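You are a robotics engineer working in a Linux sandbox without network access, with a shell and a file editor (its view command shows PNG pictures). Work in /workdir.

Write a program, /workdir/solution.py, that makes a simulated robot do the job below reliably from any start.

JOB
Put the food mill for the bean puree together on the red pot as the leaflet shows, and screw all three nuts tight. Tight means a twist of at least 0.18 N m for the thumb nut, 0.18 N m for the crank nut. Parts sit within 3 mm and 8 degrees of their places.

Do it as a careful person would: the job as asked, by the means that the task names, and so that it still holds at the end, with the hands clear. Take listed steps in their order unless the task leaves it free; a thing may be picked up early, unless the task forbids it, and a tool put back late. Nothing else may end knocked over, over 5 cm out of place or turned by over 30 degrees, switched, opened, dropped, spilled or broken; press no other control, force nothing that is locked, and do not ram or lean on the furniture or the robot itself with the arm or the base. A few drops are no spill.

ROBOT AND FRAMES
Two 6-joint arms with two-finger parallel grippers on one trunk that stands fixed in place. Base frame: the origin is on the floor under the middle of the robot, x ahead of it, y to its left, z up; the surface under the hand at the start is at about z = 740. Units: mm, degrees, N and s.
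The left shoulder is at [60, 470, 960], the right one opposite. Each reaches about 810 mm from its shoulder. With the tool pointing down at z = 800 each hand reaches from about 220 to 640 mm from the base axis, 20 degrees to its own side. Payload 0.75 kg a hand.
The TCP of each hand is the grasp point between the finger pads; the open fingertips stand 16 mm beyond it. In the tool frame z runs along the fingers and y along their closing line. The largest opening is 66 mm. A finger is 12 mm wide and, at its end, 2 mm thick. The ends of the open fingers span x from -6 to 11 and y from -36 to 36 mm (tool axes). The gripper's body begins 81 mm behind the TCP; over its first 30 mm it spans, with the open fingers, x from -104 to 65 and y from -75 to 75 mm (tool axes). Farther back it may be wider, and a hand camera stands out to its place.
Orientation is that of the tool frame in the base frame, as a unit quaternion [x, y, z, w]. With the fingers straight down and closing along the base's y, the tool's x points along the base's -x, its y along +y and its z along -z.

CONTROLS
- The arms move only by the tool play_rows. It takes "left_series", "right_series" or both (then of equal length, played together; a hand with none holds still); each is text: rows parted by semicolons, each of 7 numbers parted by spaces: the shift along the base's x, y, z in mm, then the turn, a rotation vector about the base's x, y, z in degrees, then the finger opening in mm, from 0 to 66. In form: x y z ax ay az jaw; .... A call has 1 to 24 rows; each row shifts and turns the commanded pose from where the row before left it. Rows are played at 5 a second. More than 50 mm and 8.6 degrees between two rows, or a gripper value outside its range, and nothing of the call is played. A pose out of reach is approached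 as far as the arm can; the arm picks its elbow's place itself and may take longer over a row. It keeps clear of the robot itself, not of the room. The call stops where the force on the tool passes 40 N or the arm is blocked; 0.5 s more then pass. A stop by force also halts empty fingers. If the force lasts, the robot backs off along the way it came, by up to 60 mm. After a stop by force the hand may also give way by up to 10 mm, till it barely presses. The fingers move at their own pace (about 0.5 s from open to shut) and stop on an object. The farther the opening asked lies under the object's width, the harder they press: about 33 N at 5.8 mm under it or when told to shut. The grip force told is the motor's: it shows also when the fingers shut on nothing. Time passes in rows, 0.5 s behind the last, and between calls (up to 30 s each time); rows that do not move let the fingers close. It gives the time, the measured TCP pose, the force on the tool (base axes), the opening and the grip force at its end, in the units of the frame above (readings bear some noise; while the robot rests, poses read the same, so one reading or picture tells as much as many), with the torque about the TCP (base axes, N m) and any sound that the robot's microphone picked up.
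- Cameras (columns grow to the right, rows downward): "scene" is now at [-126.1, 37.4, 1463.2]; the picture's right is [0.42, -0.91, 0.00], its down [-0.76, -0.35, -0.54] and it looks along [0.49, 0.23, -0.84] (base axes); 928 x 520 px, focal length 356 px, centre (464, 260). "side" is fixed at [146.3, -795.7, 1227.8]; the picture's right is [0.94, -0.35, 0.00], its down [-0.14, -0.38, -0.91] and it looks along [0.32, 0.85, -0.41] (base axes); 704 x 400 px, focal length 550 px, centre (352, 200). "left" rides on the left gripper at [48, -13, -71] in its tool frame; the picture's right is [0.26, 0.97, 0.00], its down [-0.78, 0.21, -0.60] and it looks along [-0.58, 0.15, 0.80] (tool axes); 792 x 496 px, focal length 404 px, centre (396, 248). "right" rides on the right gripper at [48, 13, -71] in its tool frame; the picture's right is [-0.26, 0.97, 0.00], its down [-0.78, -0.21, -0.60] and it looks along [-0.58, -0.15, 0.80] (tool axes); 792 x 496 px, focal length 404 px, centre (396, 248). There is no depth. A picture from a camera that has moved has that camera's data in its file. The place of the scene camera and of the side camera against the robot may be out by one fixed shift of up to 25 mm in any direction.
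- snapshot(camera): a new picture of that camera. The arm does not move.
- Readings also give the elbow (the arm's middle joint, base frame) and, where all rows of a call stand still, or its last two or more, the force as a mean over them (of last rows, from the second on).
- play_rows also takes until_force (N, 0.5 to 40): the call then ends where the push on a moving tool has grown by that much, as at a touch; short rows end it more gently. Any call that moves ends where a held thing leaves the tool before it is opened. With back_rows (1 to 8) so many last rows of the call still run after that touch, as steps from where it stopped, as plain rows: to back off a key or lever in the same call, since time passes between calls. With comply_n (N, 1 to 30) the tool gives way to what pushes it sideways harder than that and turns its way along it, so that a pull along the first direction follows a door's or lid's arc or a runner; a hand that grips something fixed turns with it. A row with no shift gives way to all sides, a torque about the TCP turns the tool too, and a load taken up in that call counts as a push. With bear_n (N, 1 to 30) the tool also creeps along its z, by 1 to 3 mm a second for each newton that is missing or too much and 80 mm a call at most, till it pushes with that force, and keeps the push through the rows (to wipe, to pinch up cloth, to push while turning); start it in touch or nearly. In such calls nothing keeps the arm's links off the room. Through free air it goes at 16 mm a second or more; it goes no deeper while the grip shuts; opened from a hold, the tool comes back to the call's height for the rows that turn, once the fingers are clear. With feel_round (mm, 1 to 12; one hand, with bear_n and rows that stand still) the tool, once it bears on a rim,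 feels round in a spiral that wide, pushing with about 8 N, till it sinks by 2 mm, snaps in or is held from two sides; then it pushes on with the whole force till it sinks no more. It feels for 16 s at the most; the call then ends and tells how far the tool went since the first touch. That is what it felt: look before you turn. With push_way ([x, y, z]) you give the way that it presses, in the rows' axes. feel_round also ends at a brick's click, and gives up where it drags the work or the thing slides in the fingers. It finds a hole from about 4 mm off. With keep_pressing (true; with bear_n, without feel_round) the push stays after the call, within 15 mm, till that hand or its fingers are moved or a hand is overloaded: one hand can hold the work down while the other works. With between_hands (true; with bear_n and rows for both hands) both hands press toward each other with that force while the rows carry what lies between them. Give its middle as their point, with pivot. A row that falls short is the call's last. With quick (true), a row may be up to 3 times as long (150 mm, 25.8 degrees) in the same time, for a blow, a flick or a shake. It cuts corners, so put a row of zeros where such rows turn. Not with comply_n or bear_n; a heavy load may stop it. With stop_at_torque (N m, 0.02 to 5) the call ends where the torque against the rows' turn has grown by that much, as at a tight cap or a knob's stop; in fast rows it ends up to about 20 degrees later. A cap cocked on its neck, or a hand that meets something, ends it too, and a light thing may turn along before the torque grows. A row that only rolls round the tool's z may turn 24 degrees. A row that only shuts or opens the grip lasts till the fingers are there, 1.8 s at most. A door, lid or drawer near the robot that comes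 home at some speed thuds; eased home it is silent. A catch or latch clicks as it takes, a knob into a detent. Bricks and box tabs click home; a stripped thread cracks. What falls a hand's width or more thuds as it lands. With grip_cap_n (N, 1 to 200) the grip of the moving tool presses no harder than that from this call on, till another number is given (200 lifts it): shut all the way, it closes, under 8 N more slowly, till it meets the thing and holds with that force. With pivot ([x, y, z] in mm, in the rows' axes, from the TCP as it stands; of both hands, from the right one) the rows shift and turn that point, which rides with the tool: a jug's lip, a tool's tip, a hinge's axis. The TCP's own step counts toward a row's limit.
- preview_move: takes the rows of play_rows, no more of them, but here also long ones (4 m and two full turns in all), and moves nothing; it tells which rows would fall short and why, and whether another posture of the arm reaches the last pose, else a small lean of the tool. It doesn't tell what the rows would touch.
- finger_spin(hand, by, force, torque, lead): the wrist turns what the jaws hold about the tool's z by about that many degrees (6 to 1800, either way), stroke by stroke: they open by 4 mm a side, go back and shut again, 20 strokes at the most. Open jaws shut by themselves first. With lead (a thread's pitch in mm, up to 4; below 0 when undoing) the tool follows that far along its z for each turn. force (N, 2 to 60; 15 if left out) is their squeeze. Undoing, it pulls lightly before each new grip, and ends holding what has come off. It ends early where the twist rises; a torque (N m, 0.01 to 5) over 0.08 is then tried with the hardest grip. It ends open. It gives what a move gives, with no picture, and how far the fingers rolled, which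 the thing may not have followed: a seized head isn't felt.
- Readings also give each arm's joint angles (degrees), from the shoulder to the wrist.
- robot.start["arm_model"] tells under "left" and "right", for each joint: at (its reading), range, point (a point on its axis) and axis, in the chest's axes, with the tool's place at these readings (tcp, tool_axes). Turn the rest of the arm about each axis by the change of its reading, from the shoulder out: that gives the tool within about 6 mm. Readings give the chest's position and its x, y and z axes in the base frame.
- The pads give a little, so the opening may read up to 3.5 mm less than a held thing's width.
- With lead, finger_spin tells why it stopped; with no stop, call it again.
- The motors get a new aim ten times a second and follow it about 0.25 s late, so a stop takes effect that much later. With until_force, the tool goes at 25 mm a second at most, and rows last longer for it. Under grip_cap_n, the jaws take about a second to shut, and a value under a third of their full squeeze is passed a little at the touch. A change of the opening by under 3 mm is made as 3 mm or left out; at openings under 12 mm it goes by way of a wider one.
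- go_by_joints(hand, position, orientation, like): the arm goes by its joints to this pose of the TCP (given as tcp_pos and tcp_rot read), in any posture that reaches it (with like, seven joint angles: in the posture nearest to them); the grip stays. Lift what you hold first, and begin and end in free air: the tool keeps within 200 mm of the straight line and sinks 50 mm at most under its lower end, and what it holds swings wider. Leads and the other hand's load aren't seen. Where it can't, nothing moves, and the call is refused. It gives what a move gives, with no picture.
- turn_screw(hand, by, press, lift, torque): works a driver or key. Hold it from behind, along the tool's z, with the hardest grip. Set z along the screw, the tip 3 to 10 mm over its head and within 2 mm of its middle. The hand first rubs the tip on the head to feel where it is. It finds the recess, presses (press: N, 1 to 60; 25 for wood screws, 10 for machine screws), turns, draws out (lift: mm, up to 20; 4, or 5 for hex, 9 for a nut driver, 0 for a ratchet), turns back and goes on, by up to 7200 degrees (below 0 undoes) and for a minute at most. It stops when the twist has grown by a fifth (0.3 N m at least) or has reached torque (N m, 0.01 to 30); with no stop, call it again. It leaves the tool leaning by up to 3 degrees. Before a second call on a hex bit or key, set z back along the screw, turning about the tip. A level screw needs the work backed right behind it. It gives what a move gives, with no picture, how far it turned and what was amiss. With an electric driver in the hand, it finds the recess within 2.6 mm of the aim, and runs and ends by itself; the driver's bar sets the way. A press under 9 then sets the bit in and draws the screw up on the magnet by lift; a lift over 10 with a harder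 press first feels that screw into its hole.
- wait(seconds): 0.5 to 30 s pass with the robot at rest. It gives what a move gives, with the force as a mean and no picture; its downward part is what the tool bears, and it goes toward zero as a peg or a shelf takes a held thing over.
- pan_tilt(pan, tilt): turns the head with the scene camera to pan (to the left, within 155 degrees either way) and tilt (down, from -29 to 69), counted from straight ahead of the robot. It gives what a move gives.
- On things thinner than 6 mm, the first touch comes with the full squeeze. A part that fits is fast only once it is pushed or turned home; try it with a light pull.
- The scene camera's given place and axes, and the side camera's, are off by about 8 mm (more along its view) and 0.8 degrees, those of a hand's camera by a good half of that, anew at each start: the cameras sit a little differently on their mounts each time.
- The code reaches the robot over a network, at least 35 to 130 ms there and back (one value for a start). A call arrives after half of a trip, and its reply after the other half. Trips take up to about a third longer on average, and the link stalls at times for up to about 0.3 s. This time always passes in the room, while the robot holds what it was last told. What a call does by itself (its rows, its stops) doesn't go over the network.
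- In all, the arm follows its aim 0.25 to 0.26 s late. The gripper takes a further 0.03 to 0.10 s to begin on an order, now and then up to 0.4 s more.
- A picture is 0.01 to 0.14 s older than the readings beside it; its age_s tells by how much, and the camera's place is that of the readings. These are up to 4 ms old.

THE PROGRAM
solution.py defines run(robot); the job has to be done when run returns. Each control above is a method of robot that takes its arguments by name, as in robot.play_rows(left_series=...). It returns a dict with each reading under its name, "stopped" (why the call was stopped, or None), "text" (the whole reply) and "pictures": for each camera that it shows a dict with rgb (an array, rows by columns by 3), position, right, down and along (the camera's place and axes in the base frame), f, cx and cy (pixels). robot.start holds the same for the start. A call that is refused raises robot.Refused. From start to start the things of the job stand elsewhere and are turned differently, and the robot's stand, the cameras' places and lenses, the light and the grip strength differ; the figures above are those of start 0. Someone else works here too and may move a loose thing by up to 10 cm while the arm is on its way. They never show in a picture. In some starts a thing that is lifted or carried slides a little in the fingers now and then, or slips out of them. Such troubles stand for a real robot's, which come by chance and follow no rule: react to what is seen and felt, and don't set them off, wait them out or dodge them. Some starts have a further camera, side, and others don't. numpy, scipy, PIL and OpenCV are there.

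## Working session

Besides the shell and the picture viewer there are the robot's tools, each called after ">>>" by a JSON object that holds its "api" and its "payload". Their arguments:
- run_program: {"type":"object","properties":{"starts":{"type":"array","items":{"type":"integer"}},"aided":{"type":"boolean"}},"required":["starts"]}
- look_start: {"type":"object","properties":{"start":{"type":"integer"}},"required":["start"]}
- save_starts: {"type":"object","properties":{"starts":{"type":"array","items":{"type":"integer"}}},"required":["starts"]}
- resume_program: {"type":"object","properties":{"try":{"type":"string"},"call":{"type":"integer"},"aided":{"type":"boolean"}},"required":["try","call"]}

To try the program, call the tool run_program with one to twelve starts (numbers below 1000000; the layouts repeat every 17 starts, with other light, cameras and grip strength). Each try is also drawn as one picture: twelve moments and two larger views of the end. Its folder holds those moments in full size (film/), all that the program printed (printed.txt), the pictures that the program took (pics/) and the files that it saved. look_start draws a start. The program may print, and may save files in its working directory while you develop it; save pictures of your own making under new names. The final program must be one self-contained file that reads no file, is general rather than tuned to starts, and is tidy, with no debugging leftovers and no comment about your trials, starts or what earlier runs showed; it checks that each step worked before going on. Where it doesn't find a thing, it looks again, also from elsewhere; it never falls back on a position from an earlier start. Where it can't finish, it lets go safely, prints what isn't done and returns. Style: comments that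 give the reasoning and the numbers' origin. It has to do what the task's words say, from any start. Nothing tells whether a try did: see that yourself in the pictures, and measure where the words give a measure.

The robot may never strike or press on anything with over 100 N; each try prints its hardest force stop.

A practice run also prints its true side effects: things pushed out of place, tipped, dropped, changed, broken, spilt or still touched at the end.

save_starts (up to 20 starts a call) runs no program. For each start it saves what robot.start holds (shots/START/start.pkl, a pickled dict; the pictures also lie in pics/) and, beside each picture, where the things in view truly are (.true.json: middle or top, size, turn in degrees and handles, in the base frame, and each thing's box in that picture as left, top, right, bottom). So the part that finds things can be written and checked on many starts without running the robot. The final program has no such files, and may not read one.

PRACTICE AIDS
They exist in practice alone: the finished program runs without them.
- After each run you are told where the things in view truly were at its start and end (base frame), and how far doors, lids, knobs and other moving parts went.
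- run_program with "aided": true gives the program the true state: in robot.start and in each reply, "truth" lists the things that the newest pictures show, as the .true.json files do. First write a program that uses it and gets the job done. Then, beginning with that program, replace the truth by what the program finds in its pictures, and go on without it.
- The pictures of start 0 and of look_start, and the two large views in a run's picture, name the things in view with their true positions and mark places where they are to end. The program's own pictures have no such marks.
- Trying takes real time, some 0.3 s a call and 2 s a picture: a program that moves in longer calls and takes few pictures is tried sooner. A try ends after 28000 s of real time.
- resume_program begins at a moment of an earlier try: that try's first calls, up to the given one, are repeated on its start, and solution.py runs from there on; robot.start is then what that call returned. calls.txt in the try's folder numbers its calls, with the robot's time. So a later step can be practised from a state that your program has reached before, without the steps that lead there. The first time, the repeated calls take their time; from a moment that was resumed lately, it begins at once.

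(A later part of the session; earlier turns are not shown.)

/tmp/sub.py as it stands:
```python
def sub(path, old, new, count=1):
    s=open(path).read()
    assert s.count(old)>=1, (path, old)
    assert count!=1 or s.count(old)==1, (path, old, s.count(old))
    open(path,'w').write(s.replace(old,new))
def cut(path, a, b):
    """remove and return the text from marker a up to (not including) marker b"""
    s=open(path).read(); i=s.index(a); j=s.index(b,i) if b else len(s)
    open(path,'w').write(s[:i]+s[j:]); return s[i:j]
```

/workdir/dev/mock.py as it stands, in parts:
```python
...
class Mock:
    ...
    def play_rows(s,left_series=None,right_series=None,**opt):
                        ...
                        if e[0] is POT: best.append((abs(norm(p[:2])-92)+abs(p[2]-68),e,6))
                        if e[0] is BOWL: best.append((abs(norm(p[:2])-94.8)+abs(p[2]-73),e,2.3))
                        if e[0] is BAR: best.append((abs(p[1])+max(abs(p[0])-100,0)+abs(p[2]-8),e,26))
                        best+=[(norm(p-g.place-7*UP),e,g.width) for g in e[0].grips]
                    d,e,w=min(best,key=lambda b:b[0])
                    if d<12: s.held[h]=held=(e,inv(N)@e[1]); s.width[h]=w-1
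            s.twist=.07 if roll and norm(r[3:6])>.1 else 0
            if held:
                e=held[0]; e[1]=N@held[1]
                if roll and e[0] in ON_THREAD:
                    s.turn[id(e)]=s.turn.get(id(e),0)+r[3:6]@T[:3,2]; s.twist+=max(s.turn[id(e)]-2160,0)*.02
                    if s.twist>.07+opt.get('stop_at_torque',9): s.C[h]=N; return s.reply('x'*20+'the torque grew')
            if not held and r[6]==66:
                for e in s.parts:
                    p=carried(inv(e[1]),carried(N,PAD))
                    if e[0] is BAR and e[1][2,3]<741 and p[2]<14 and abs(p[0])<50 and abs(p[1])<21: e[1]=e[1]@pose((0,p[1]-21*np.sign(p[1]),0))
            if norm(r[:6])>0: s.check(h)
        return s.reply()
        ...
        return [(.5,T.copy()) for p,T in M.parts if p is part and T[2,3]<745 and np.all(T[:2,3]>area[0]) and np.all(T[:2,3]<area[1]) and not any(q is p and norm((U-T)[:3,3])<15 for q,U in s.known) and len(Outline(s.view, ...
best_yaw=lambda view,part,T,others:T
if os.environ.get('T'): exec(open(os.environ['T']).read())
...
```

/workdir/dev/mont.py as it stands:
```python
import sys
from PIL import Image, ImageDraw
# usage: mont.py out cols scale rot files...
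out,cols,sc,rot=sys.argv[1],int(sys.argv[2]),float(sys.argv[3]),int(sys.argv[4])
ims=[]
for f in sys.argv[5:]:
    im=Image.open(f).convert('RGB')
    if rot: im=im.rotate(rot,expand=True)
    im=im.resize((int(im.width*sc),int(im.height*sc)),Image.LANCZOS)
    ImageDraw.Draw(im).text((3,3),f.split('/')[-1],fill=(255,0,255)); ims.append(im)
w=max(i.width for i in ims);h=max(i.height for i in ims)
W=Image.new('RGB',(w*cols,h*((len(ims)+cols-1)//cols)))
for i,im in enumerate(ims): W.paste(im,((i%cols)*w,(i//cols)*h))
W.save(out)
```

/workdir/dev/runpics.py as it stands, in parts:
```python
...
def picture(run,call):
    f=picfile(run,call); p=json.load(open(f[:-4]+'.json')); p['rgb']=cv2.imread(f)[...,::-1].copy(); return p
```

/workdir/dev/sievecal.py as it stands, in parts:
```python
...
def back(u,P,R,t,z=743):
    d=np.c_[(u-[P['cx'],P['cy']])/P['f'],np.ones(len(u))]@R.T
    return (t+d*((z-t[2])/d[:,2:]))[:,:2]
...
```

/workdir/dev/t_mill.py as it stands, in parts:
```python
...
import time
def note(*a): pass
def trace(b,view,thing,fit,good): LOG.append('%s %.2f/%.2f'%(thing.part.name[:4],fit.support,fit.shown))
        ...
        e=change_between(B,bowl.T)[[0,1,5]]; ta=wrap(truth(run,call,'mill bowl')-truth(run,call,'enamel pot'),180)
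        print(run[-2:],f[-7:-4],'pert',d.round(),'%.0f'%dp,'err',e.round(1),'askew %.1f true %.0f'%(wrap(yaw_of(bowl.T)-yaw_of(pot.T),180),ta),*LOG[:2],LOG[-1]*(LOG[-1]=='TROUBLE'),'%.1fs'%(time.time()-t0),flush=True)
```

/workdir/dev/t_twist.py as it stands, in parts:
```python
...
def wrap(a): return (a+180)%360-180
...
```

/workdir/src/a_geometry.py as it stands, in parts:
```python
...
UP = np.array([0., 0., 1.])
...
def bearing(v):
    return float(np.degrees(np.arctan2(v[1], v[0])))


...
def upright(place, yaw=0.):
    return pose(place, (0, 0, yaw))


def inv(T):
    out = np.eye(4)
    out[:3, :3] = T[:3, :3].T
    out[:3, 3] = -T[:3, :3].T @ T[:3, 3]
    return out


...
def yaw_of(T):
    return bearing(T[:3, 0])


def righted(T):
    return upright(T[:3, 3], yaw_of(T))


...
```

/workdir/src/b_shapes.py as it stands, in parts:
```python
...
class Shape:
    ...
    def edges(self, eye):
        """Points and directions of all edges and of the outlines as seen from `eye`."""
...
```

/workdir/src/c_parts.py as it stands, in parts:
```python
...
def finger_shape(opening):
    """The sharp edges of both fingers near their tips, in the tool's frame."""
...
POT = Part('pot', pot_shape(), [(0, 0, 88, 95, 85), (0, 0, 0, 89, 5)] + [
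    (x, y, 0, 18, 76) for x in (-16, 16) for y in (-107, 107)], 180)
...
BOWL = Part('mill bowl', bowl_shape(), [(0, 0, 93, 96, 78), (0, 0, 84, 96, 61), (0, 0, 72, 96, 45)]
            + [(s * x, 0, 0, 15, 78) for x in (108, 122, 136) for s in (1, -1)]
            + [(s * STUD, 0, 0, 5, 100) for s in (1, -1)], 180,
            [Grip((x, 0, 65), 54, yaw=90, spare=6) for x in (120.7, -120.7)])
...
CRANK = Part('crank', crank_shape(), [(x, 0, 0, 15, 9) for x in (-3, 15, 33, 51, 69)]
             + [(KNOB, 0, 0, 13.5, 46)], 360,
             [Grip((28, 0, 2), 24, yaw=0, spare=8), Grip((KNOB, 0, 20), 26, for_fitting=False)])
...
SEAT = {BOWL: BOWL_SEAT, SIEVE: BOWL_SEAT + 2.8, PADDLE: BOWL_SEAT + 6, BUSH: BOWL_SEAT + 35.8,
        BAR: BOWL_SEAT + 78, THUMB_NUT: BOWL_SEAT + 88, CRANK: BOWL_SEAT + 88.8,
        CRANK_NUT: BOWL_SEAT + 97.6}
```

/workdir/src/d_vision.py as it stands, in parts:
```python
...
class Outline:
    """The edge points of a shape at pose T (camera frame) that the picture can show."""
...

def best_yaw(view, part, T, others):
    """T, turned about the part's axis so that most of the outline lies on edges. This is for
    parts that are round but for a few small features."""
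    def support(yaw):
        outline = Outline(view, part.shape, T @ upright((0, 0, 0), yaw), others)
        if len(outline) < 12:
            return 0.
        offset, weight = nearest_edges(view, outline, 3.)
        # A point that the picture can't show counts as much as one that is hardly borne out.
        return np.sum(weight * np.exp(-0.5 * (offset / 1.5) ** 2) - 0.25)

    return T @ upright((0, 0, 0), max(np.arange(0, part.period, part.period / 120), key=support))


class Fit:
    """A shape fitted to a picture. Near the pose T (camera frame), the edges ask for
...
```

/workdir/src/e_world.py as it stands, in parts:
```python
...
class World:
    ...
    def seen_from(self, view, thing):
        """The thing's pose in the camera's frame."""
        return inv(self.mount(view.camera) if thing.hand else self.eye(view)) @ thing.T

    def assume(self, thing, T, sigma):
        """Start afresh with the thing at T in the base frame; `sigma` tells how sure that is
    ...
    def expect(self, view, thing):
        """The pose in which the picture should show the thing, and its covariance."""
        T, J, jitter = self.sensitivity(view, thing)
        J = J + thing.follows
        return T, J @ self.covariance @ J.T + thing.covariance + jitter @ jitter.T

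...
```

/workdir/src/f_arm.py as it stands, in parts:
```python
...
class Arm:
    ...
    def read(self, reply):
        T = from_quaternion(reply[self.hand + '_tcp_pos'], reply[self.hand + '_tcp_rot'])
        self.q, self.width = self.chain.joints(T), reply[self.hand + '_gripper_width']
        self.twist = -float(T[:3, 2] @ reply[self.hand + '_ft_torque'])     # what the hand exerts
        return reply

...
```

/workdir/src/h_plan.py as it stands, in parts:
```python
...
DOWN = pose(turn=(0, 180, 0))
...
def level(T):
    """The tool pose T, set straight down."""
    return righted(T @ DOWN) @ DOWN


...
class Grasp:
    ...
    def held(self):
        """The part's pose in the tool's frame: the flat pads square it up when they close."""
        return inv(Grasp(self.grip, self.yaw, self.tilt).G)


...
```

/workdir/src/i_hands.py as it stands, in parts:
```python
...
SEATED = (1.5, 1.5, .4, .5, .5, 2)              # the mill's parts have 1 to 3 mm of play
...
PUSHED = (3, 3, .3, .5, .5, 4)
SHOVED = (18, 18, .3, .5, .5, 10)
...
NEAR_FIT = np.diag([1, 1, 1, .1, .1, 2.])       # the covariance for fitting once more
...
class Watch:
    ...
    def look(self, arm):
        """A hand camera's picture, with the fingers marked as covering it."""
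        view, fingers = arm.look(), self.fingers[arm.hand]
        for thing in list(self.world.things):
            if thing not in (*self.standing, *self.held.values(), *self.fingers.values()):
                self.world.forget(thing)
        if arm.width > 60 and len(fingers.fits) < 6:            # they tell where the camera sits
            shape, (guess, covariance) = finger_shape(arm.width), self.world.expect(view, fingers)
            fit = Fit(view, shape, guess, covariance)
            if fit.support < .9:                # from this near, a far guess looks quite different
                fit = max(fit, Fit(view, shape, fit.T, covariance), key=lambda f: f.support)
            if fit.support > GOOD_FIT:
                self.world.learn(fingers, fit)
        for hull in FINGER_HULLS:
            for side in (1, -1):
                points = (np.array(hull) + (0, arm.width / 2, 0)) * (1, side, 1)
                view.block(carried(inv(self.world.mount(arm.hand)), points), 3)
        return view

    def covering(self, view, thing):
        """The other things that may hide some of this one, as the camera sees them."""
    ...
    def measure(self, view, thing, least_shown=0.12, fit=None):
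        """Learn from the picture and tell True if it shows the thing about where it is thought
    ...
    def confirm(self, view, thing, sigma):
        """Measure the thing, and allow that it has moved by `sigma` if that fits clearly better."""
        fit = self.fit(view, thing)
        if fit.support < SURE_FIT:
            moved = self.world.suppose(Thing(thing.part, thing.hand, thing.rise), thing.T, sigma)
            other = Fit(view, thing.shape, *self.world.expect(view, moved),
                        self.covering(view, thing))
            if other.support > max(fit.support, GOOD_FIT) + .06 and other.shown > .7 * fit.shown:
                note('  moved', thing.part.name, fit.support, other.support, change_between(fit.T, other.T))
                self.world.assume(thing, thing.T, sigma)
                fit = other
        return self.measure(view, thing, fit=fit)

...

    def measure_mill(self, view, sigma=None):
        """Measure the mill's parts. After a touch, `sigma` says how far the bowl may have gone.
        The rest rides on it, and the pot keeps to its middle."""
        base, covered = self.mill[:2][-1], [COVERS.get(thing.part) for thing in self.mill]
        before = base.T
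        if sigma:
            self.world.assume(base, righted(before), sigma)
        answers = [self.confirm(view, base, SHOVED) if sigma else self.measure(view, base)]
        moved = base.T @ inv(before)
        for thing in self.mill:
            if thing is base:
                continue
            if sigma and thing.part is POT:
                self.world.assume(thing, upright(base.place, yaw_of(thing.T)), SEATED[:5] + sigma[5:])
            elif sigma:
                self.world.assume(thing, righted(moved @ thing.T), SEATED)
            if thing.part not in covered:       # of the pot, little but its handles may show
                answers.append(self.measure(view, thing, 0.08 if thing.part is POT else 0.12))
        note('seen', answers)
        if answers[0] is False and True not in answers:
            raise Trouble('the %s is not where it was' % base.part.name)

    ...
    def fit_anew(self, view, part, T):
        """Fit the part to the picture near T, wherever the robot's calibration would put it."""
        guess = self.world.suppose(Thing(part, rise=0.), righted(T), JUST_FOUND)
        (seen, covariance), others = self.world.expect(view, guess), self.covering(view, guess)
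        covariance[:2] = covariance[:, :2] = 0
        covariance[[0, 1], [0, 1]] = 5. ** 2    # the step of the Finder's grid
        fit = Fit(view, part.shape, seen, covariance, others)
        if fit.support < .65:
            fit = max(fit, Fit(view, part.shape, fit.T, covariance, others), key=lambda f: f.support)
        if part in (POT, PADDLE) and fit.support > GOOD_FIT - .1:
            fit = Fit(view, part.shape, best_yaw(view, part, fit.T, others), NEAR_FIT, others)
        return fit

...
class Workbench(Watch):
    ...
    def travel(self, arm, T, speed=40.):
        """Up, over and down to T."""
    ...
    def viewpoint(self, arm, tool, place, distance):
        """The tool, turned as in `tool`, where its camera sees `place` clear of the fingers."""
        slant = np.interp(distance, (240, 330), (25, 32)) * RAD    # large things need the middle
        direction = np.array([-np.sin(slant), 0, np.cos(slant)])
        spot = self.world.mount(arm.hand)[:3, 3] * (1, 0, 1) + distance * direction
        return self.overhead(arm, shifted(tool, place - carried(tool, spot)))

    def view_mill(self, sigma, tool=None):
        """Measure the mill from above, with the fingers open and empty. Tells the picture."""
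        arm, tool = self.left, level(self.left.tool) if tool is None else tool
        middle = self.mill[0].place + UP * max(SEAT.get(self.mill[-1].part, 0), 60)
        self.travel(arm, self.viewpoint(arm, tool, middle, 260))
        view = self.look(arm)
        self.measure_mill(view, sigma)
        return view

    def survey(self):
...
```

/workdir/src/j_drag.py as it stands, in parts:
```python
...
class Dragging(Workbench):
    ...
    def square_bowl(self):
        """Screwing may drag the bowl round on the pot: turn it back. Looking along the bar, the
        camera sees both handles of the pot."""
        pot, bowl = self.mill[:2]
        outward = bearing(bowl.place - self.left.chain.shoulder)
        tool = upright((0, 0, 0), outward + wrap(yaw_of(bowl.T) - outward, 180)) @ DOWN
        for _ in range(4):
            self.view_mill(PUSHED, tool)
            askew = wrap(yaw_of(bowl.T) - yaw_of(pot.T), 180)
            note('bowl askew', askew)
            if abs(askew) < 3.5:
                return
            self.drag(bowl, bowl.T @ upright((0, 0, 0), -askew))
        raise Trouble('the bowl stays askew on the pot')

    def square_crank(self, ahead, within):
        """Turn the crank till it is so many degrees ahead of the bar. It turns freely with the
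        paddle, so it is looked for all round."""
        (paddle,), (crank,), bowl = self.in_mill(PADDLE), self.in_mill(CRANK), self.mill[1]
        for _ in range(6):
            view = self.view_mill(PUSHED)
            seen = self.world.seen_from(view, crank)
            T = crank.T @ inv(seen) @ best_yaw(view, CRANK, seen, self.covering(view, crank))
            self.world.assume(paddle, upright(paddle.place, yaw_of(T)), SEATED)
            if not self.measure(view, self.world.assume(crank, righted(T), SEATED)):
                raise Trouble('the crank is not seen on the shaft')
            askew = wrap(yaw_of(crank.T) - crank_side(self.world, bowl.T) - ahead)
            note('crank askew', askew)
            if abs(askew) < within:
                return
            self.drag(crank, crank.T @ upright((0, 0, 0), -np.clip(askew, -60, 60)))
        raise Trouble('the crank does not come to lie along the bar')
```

```bash
cd /workdir && cp -r src old/src_026 && cat > /tmp/e1.py <<'EOF'
exec(open('/tmp/sub.py').read())
sub('src/d_vision.py','''def best_yaw(view, part, T, others):
    """T, turned about the part's axis so that most of the outline lies on edges. This is for
    parts that are round but for a few small features."""
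    def support(yaw):
        outline = Outline(view, part.shape, T @ upright((0, 0, 0), yaw), others)
''','''def best_yaw(view, shape, T, others, within):
    """T, turned about the part's axis so that most of the outline lies on edges. This is for
    parts that are round but for a few small features."""
    def support(yaw):
        outline = Outline(view, shape, T @ upright((0, 0, 0), yaw), others)
''')
sub('src/d_vision.py','''max(np.arange(0, part.period, part.period / 120), key=support))''','''max(np.arange(-within, within, 1 + within / 90), key=support))''')
sub('src/i_hands.py','''            fit = Fit(view, part.shape, best_yaw(view, part, fit.T, others), NEAR_FIT, others)
''','''            T = best_yaw(view, part.shape, fit.T, others, part.period / 2)
            fit = Fit(view, part.shape, T, NEAR_FIT, others)
''')
sub('src/j_drag.py','''            seen = self.world.seen_from(view, crank)
            T = crank.T @ inv(seen) @ best_yaw(view, CRANK, seen, self.covering(view, crank))
''','''            seen, others = self.world.seen_from(view, crank), self.covering(view, crank)
            T = crank.T @ inv(seen) @ best_yaw(view, CRANK.shape, seen, others, 180)
''')
sub('src/i_hands.py','''            other = Fit(view, thing.shape, *self.world.expect(view, moved),
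                        self.covering(view, thing))
''','''            other = fit_twice(view, thing.shape, *self.world.expect(view, moved),
                              self.covering(view, thing))
''')
sub('src/i_hands.py','''            shape, (guess, covariance) = finger_shape(arm.width), self.world.expect(view, fingers)
            fit = Fit(view, shape, guess, covariance)
            if fit.support < .9:                # from this near, a far guess looks quite different
                fit = max(fit, Fit(view, shape, fit.T, covariance), key=lambda f: f.support)
''','''            fit = fit_twice(view, finger_shape(arm.width), *self.world.expect(view, fingers))
''')
sub('src/i_hands.py','''        fit = Fit(view, part.shape, seen, covariance, others)
        if fit.support < .65:
            fit = max(fit, Fit(view, part.shape, fit.T, covariance, others), key=lambda f: f.support)
''','''        fit = fit_twice(view, part.shape, seen, covariance, others)
''')
open('src/d_vision.py','a').write('''

def fit_twice(view, shape, guess, covariance, others=()):
    """The outline of a far guess looks different from the true one, so a second go may do better."""
    first = Fit(view, shape, guess, covariance, others)
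    if first.support > .85:
        return first
    return max(first, Fit(view, shape, first.T, covariance, others), key=lambda fit: fit.support)
''')
sub('src/i_hands.py','''        if sigma:
            self.world.assume(base, righted(before), sigma)
        answers = [self.confirm(view, base, SHOVED) if sigma else self.measure(view, base)]
''','''        answers = [self.find_again(view, base, sigma) if sigma else self.measure(view, base)]
''')
sub('src/i_hands.py','''    def measure_mill(self, view, sigma=None):
''','''    def find_again(self, view, thing, sigma):
        """Measure the pot or the bowl after a touch. Only their handles tell the yaw, and a fit
        to all edges at once may miss these."""
        answer = self.confirm(view, self.world.assume(thing, righted(thing.T), sigma), SHOVED)
        seen = self.world.seen_from(view, thing)
        turn = inv(seen) @ best_yaw(view, thing.shape, seen, self.covering(view, thing), 18)
        if answer and abs(yaw_of(turn)) > 2.5:
            note('  yaw was missed by', yaw_of(turn))
            answer = self.measure(view, self.world.assume(thing, righted(thing.T @ turn), SEATED))
        return answer

    def measure_mill(self, view, sigma=None):
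''')
EOF
python /tmp/e1.py && python build.py dev/hooks.py && sed -i 's/^def note(\*a): pass/def note(*a):\n    if "missed" in a[0]: LOG.append("YAW%.0f"%a[1])/; s/\*LOG\[:2\]/*LOG[:3]/' dev/t_mill.py && timeout 550 python dev/t_mill.py 024_start36 024_start39 024_start43 024_start49 024_start37 024_start40
```

```text
36 2_0 pert [ 5. -4.  4.] -2 err [ 0.9 -0.4  0.2] askew 1.8 true 1 mill 0.78/0.63 YAW-4 mill 0.80/0.66  0.4s
36 3_0 pert [-4. 16. -3.] 0 err [-0.1  0.1 -0. ] askew 1.7 true 1 mill 0.81/0.60 pot 0.00/0.00 siev 0.37/0.64  1.1s
36 4_1 pert [ 3.  0. -1.] 2 err [-0.2  0.  -0. ] askew 1.5 true 1 mill 0.86/0.57 pot 0.00/0.00 padd 0.81/1.00  0.5s
36 5_1 pert [-2. -1. -3.] -1 err [ 0.  -0.1 -0. ] askew 0.1 true 1 mill 0.81/0.72 pot 0.82/0.23 padd 0.79/0.83  0.6s
36 6_1 pert [-11.  12.  -7.] -0 err [-0.5  0.2  0.3] askew -0.5 true 1 mill 0.82/0.71 pot 0.79/0.20 padd 0.27/0.50  0.6s
36 7_1 pert [6. 6. 2.] 0 err [ 0.2  0.4 -0. ] askew -4.5 true -4 mill 0.80/0.70 pot 0.85/0.12 padd 0.40/0.63  0.6s
36 8_1 pert [-16.  23.   1.] -3 err [ 0.   0.2 -2.4] askew -6.6 true -8 mill 0.69/0.73 pot 0.84/0.12 padd 0.14/0.51  1.4s
36 9_1 pert [1. 3. 1.] 3 err [-0.1  0.2 -1.8] askew -2.0 true -2 mill 0.83/0.54 pot 0.73/0.23 padd 0.87/0.48  0.7s
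39 2_0 pert [ 0. -0. -4.] 1 err [ 0.  -0.1  6.2] askew 6.1 true 0 mill 0.71/0.66 YAW8 mill 0.73/0.64  1.0s
39 3_0 pert [ 4.  1. -2.] 3 err [-0.3  0.1 -0.1] askew -0.4 true 0 mill 0.73/0.56 pot 0.00/0.00 siev 0.66/1.00  1.0s
39 4_0 pert [  1.  12. -11.] 3 err [ 0.1  0.5 -0. ] askew -0.6 true 0 mill 0.65/0.76 pot 0.52/0.26 padd 0.22/1.00  1.5s
39 5_0 pert [  9.  14. -10.] 2 err [0. 0. 0.] askew -0.3 true 0 mill 0.71/0.68 pot 0.70/0.08 padd 0.13/0.68  1.2s
39 6_0 pert [-5.  4.  3.] 3 err [-0.  -0.2  0.2] askew 0.1 true 0 mill 0.73/0.69 pot 0.73/0.11 padd 0.71/0.62  1.7s
39 7_0 pert [-0. -3. -4.] 1 err [0.1 0.2 0.7] askew 0.8 true 0 mill 0.71/0.66 pot 0.65/0.25 padd 0.65/0.56  1.4s
39 8_0 pert [ 4. -3. -2.] 1 err [-0.1 -0.2 -3.2] askew -2.7 true -3 mill 0.77/0.60 pot 0.59/0.13 padd 0.69/0.61  0.8s
39 9_0 pert [ 15.  22. -11.] -0 err [ 0.1  0.1 -1.4] askew -3.1 true -3 mill 0.62/0.69 pot 0.48/0.11 padd 0.07/0.67  1.4s
43 2_0 pert [-1.  1. -4.] 1 err [-0.2  0.2 -0.1] askew 0.2 true 1 mill 0.76/0.65 pot 0.00/0.00  0.3s
43 2_1 pert [20. 16. 12.] 1 err [0.5 0.2 0.1] askew 0.3 true 1 mill 0.74/0.72 pot 0.74/0.18  1.4s
43 3_1 pert [ 3. -3.  3.] -3 err [-0.2  0.1 -0. ] askew -0.0 true 1 mill 0.80/0.58 pot 0.00/0.00 siev 0.82/1.00  0.4s
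43 4_2 pert [ 4. -4. -1.] -1 err [-0.1  0.1  0. ] askew -0.1 true 1 mill 0.74/0.73 pot 0.68/0.11 padd 0.74/1.00  1.9s
43 5_2 pert [-4. -1. -4.] -2 err [0.3 0.1 0. ] askew 0.1 true 1 mill 0.79/0.73 pot 0.71/0.08 padd 0.71/0.84  0.7s
43 6_2 pert [ -4. -19.   4.] -1 err [ 0.  -0.1  0.2] askew 0.1 true 1 mill 0.73/0.72 pot 0.66/0.05 padd 0.10/0.63  1.7s
43 7_2 pert [ 2. -1.  3.] 1 err [ 0.2 -0.  -0.7] askew 0.2 true 0 mill 0.73/0.65 pot 0.64/0.25 padd 0.75/0.59  1.4s
43 8_2 pert [15. -8.  1.] -2 err [-0.3  0.1 -0.2] askew -2.6 true -2 mill 0.64/0.74 pot 0.76/0.13 padd 0.15/0.71  1.6s
43 9_3 pert [-12. -12. -14.] -2 err [-0.1  0.  -0.7] askew -3.0 true -2 mill 0.60/0.66 pot 0.70/0.16 padd 0.15/0.56  1.5s
49 2_0 pert [ 13.   9. -12.] -1 err [  1.8  -2.2 -45.2] askew -46.1 true 0 mill 0.54/0.84 YAW-11 mill 0.59/0.79  1.7s
49 3_0 pert [ 2. -1.  1.] 3 err [-0.4  0.  -0.1] askew -1.4 true 0 mill 0.74/0.51 pot 0.00/0.00 siev 0.90/1.00  1.3s
49 4_0 pert [ 3. -2. -0.] -1 err [-0.1 -0.  -0. ] askew -1.1 true 0 mill 0.68/0.75 pot 0.55/0.14 padd 0.68/1.00  2.1s
49 5_0 pert [-4. -3. -1.] -1 err [ 0.3  0.2 -0. ] askew -1.2 true 0 mill 0.74/0.61 pot 0.00/0.00 padd 0.67/0.84  1.5s
49 6_0 pert [1. 6. 2.] 2 err [0.3 0.  0.4] askew -1.4 true 0 mill 0.74/0.67 pot 0.79/0.07 padd 0.69/0.57  1.5s
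49 7_0 pert [ 5. 20.  6.] 0 err [ 0.   0.2 -0.5] askew -1.5 true -1 mill 0.63/0.71 pot 0.64/0.11 padd 0.09/0.56  1.5s
49 8_0 pert [-20.  -1.  -9.] -3 err [-0.3  0.   0.3] askew -2.7 true -2 mill 0.60/0.72 pot 0.70/0.11 padd 0.10/0.51  1.8s
49 9_0 pert [ 14. -10.   9.] 0 err [ 0.8 -0.3  6.2] askew 4.1 true 4 mill 0.61/0.62 pot 0.75/0.10 padd 0.14/0.55  1.6s
37 2_0 pert [-17.  22.  -3.] -2 err [-0.   0.5  3.6] askew 3.2 true 0 mill 0.77/0.63 YAW4 mill 0.76/0.63  1.3s
37 3_0 pert [-18.  11. -10.] -1 err [-0.   0.2 -0. ] askew -0.7 true 0 mill 0.76/0.53 YAW8 mill 0.78/0.58  1.0s
37 4_0 pert [-13.  16.  -4.] 4 err [0.1 0.2 0. ] askew -0.7 true 0 mill 0.71/0.76 pot 0.76/0.11 padd 0.16/0.88  1.3s
37 5_0 pert [ 2.  0. -2.] -1 err [-0.3 -0.1 -0. ] askew -0.9 true 0 mill 0.79/0.55 pot 0.00/0.00 padd 0.69/0.83  0.5s
37 6_0 pert [ 21. -14.  16.] 2 err [ 0.2 -0.2  0.2] askew -0.4 true 0 mill 0.76/0.72 pot 0.59/0.08 padd 0.18/0.73  1.6s
37 7_0 pert [ 7. -6. -4.] 0 err [ 0.2 -0.  -0.9] askew -0.3 true 0 mill 0.69/0.66 pot 0.69/0.14 padd 0.32/0.61  1.3s
37 8_0 pert [-6. -0.  4.] -2 err [-0.   0.2 -0. ] askew -0.2 true -1 mill 0.79/0.66 pot 0.60/0.15 padd 0.72/0.65  0.9s
37 9_0 pert [ -3. -14.  13.] -4 err [-0.4 -0.1  0.1] askew -2.0 true -1 mill 0.62/0.60 pot 0.66/0.12 padd 0.22/0.54  1.5s
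40 2_0 pert [-9. 24. -8.] 3 err [-0.3 -0.5 -0. ] askew 0.9 true 0 mill 0.76/0.73 pot 0.00/0.00  1.3s
40 3_0 pert [ 4.  2. -1.] 2 err [-0.4  0.2 -0. ] askew -0.0 true 0 mill 0.82/0.65 pot 0.75/0.20 siev 0.94/1.00  0.6s
40 4_0 pert [-23.  -3.  -4.] -0 err [-0.1  0.2  0. ] askew 0.3 true 0 mill 0.75/0.68 pot 0.74/0.17 padd 0.13/0.89  1.5s
40 5_0 pert [-13.   3.  -4.] 2 err [-0.5  0.3  0. ] askew -0.1 true 0 mill 0.80/0.69 pot 0.76/0.21 padd 0.33/0.87  0.6s
40 6_1 pert [1. 4. 2.] 1 err [-0.   0.1 -0.1] askew -0.1 true 0 mill 0.76/0.70 pot 0.77/0.15 padd 0.69/0.56  0.7s
40 7_1 pert [ 3. -3. -3.] 4 err [-0.2 -0.  -8.6] askew -8.6 true -8 mill 0.77/0.63 pot 0.71/0.13 padd 0.75/0.62  0.9s
40 7_2 pert [0. 3. 0.] 1 err [ -0.3   0.1 -22.2] askew -21.0 true -21 mill 0.75/0.75 pot 0.71/0.16 padd 0.69/0.59  1.8s
```

```bash
cd /workdir && for r in 39 49 37 43; do c=$(grep -m1 'checkpoint 2_' runs/024_start$r/notes.txt | sed 's/.*call \([0-9]*\).*/\1/'); printf 'runs/024_start%s/fit_%04d.jpg ' $r $c; done > /tmp/l; python dev/mont.py /tmp/m.png 2 0.45 0 $(cat /tmp/l)
```

```text
(no output)
```

View /tmp/m.png

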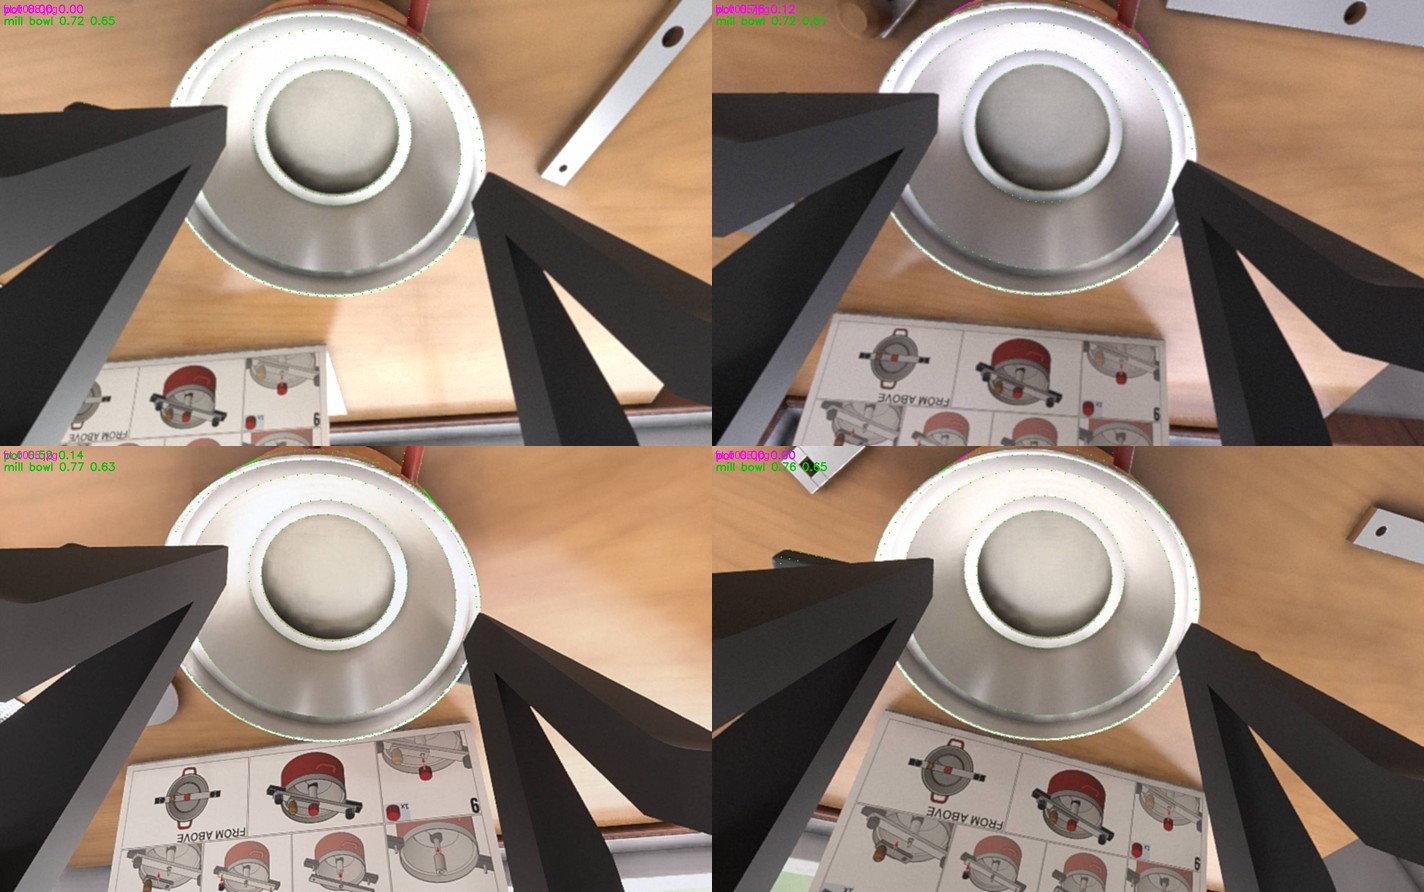

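```bash
cd /workdir && cat > /tmp/e2.py <<'EOF'
exec(open('/tmp/sub.py').read())
sub('src/d_vision.py','''    return T @ upright((0, 0, 0), max(np.arange(-within, within, 1 + within / 90), key=support))''',
'''    # Another yaw has to win by more than a few chance hits.
    yaws = np.r_[0, np.arange(-within, within, 1 + within / 90)]
    return T @ upright((0, 0, 0), max(yaws, key=lambda yaw: support(yaw) + 3 * (yaw == 0)))''')
sub('src/i_hands.py','''    def view_mill(self, sigma, tool=None):
        """Measure the mill from above, with the fingers open and empty. Tells the picture."""
        arm, tool = self.left, level(self.left.tool) if tool is None else tool
        middle = self.mill[0].place + UP * max(SEAT.get(self.mill[-1].part, 0), 60)
        self.travel(arm, self.viewpoint(arm, tool, middle, 260))
        view = self.look(arm)
        self.measure_mill(view, sigma)
        return view
''','''    def view_mill(self):
        """Measure the mill after a touch, and tell the picture. The camera looks along the bar:
        across it, the open fingers would hide the bowl's handles."""
        arm, base = self.left, self.mill[:2][-1]
        outward = bearing(base.place - arm.chain.shoulder)
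        tool = upright((0, 0, 0), outward + wrap(yaw_of(base.T) - outward, 180)) @ DOWN
        middle = self.mill[0].place + UP * max(SEAT.get(self.mill[-1].part, 0), 60)
        self.travel(arm, self.viewpoint(arm, tool, middle, 260))
        view = self.look(arm)
        self.measure_mill(view, PUSHED)
        return view
''')
sub('src/j_drag.py','''        """Screwing may drag the bowl round on the pot: turn it back. Looking along the bar, the
        camera sees both handles of the pot."""
        pot, bowl = self.mill[:2]
        outward = bearing(bowl.place - self.left.chain.shoulder)
        tool = upright((0, 0, 0), outward + wrap(yaw_of(bowl.T) - outward, 180)) @ DOWN
        for _ in range(4):
            self.view_mill(PUSHED, tool)
''','''        """Screwing may drag the bowl round on the pot: turn it back."""
        pot, bowl = self.mill[:2]
        for _ in range(4):
            self.view_mill()
''')
import glob
for f in glob.glob('src/*.py'):
    s=open(f).read(); open(f,'w').write(s.replace('view_mill(PUSHED)','view_mill()'))
EOF
python /tmp/e2.py && python build.py dev/hooks.py && (Q=1 timeout 560 python dev/mock.py 1 3 13 > /tmp/o1 2>&1 & Q=1 timeout 560 python dev/mock.py 9 6 11 > /tmp/o2 2>&1; wait; cat /tmp/o1 /tmp/o2)
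```

```text
=== 1 calls 4 rows 35 pics 1 cpu 0
Traceback (most recent call last):
  File "/workdir/dev/../src/i_hands.py", line 218, in find_missing
    thing = self.locate(view, finder, part, LEAFLET_AREA if part is LEAFLET else WORK_AREA)
  File "/workdir/dev/../src/i_hands.py", line 191, in locate
    other = self.fit_anew(view, part, T)
  File "/workdir/dev/../src/i_hands.py", line 177, in fit_anew
    T = best_yaw(view, part.shape, fit.T, others, part.period / 2)
TypeError: <lambda>() takes 4 positional arguments but 5 were given

=== 3 calls 4 rows 38 pics 1 cpu 0
Traceback (most recent call last):
  File "/workdir/dev/../src/i_hands.py", line 218, in find_missing
    thing = self.locate(view, finder, part, LEAFLET_AREA if part is LEAFLET else WORK_AREA)
  File "/workdir/dev/../src/i_hands.py", line 191, in locate
    other = self.fit_anew(view, part, T)
  File "/workdir/dev/../src/i_hands.py", line 177, in fit_anew
    T = best_yaw(view, part.shape, fit.T, others, part.period / 2)
TypeError: <lambda>() takes 4 positional arguments but 5 were given

=== 13 calls 4 rows 36 pics 1 cpu 0
Traceback (most recent call last):
  File "/workdir/dev/../src/i_hands.py", line 218, in find_missing
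    thing = self.locate(view, finder, part, LEAFLET_AREA if part is LEAFLET else WORK_AREA)
  File "/workdir/dev/../src/i_hands.py", line 191, in locate
    other = self.fit_anew(view, part, T)
  File "/workdir/dev/../src/i_hands.py", line 177, in fit_anew
    T = best_yaw(view, part.shape, fit.T, others, part.period / 2)
TypeError: <lambda>() takes 4 positional arguments but 5 were given

=== 9 calls 4 rows 36 pics 1 cpu 0
Traceback (most recent call last):
  File "/workdir/dev/../src/i_hands.py", line 218, in find_missing
    thing = self.locate(view, finder, part, LEAFLET_AREA if part is LEAFLET else WORK_AREA)
  File "/workdir/dev/../src/i_hands.py", line 191, in locate
    other = self.fit_anew(view, part, T)
  File "/workdir/dev/../src/i_hands.py", line 177, in fit_anew
    T = best_yaw(view, part.shape, fit.T, others, part.period / 2)
TypeError: <lambda>() takes 4 positional arguments but 5 were given

=== 6 calls 4 rows 38 pics 1 cpu 0
Traceback (most recent call last):
  File "/workdir/dev/../src/i_hands.py", line 218, in find_missing
    thing = self.locate(view, finder, part, LEAFLET_AREA if part is LEAFLET else WORK_AREA)
  File "/workdir/dev/../src/i_hands.py", line 191, in locate
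    other = self.fit_anew(view, part, T)
  File "/workdir/dev/../src/i_hands.py", line 177, in fit_anew
    T = best_yaw(view, part.shape, fit.T, others, part.period / 2)
TypeError: <lambda>() takes 4 positional arguments but 5 were given

=== 11 calls 4 rows 36 pics 1 cpu 0
Traceback (most recent call last):
  File "/workdir/dev/../src/i_hands.py", line 218, in find_missing
    thing = self.locate(view, finder, part, LEAFLET_AREA if part is LEAFLET else WORK_AREA)
  File "/workdir/dev/../src/i_hands.py", line 191, in locate
    other = self.fit_anew(view, part, T)
  File "/workdir/dev/../src/i_hands.py", line 177, in fit_anew
    T = best_yaw(view, part.shape, fit.T, others, part.period / 2)
TypeError: <lambda>() takes 4 positional arguments but 5 were given
```

```bash
cd /workdir && cat > /tmp/e3.py <<'EOF'
exec(open('/tmp/sub.py').read())
sub('dev/mock.py','best_yaw=lambda view,part,T,others:T','best_yaw=lambda view,shape,T,others,within:T')
sub('dev/mock.py','''                e=held[0]; e[1]=N@held[1]
''','''                e=held[0]; was=e[1]; e[1]=N@held[1]
                if e[0] is BOWL and s.width[h]<3:
                    D=righted(e[1])@inv(righted(was)); D[2,3]=0
                    for r_ in s.parts:
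                        if r_ is not e and r_[0] is POT: r_[1]=upright((D@r_[1])[:3,3],yaw_of(r_[1]))
                        elif r_ is not e and r_[1][2,3]>750: r_[1]=D@r_[1]
''')
EOF
python /tmp/e3.py; (Q=1 timeout 570 python dev/mock.py 1 3 13 > /tmp/o1 2>&1 & Q=1 timeout 570 python dev/mock.py 9 6 11 > /tmp/o2 2>&1; wait; cat /tmp/o1 /tmp/o2)
```

```text
The mill is together and tight.
=== 1 calls 729 rows 4128 pics 183 cpu 232
site pot at [386. 275.] -92.0 to [388. 228.] -92.0 ['paddle']
blocker paddle
site pot at [386. 275.] -92.0 to [388. 228.] -92.0 []
site pot at [388. 228.] -92.0 to [388. 228.] -92.0 []
   !! left hand near bridge bar 2.8 (call 527)
   !! left hand near bridge bar 2.8 (call 529)
fork 19.8 [385.6 158.4 891.8] [ 0.   0.9 -0.3]
   !! hands close 3.3 (call 686)
The mill is together and tight.
=== 3 calls 680 rows 3895 pics 169 cpu 124
site pot at [519. 189.] -84.0 to [472. 192.] -114.0 []
site pot at [472. 192.] -114.0 to [472. 192.] -114.0 []
fork 23.6 [444.1 128.2 891.6] [ 0.2  0.9 -0.3]
   !! hands close 1.7 (call 646)
The mill is together and tight.
=== 13 calls 665 rows 3808 pics 168 cpu 61
site pot at [538. 220.] -88.0 to [472. 204.] -103.0 []
site pot at [472. 204.] -103.0 to [472. 204.] -103.0 []
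fork 20.6 [456.3 136.2 891.7] [ 0.2  0.9 -0.3]
   !! hands close 3.5 (call 540)
The mill is together and tight.
=== 9 calls 639 rows 3581 pics 157 cpu 92
site pot at [457. 260.] -81.0 to [412. 216.] -81.0 []
site pot at [412. 216.] -81.0 to [412. 216.] -81.0 []
fork 24.1 [422.1 147.1 891.9] [ 0.1  0.9 -0.3]
   !! hands close 1.7 (call 507)
The mill is together and tight.
=== 6 calls 692 rows 4122 pics 173 cpu 102
site pot at [540. 115.] 0.0 to [460. 144.] 45.0 []
site pot at [460. 144.] 45.0 to [460. 144.] 45.0 []
   !! left hand near bridge bar 2.8 (call 509)
   !! left hand near bridge bar 2.8 (call 511)
fork 20.4 [410.7  94.8 891.6] [ 0.7  0.7 -0.3]
   !! hands close 2.5 (call 654)
The mill is together and tight.
=== 11 calls 707 rows 4029 pics 175 cpu 124
site pot at [551. 195.] -86.0 to [484. 204.] -116.0 []
site pot at [484. 204.] -116.0 to [484. 204.] -116.0 []
fork 25.0 [454.1 141.  891.6] [ 0.2  0.9 -0.3]
   !! hands close 1.1 (call 662)
```

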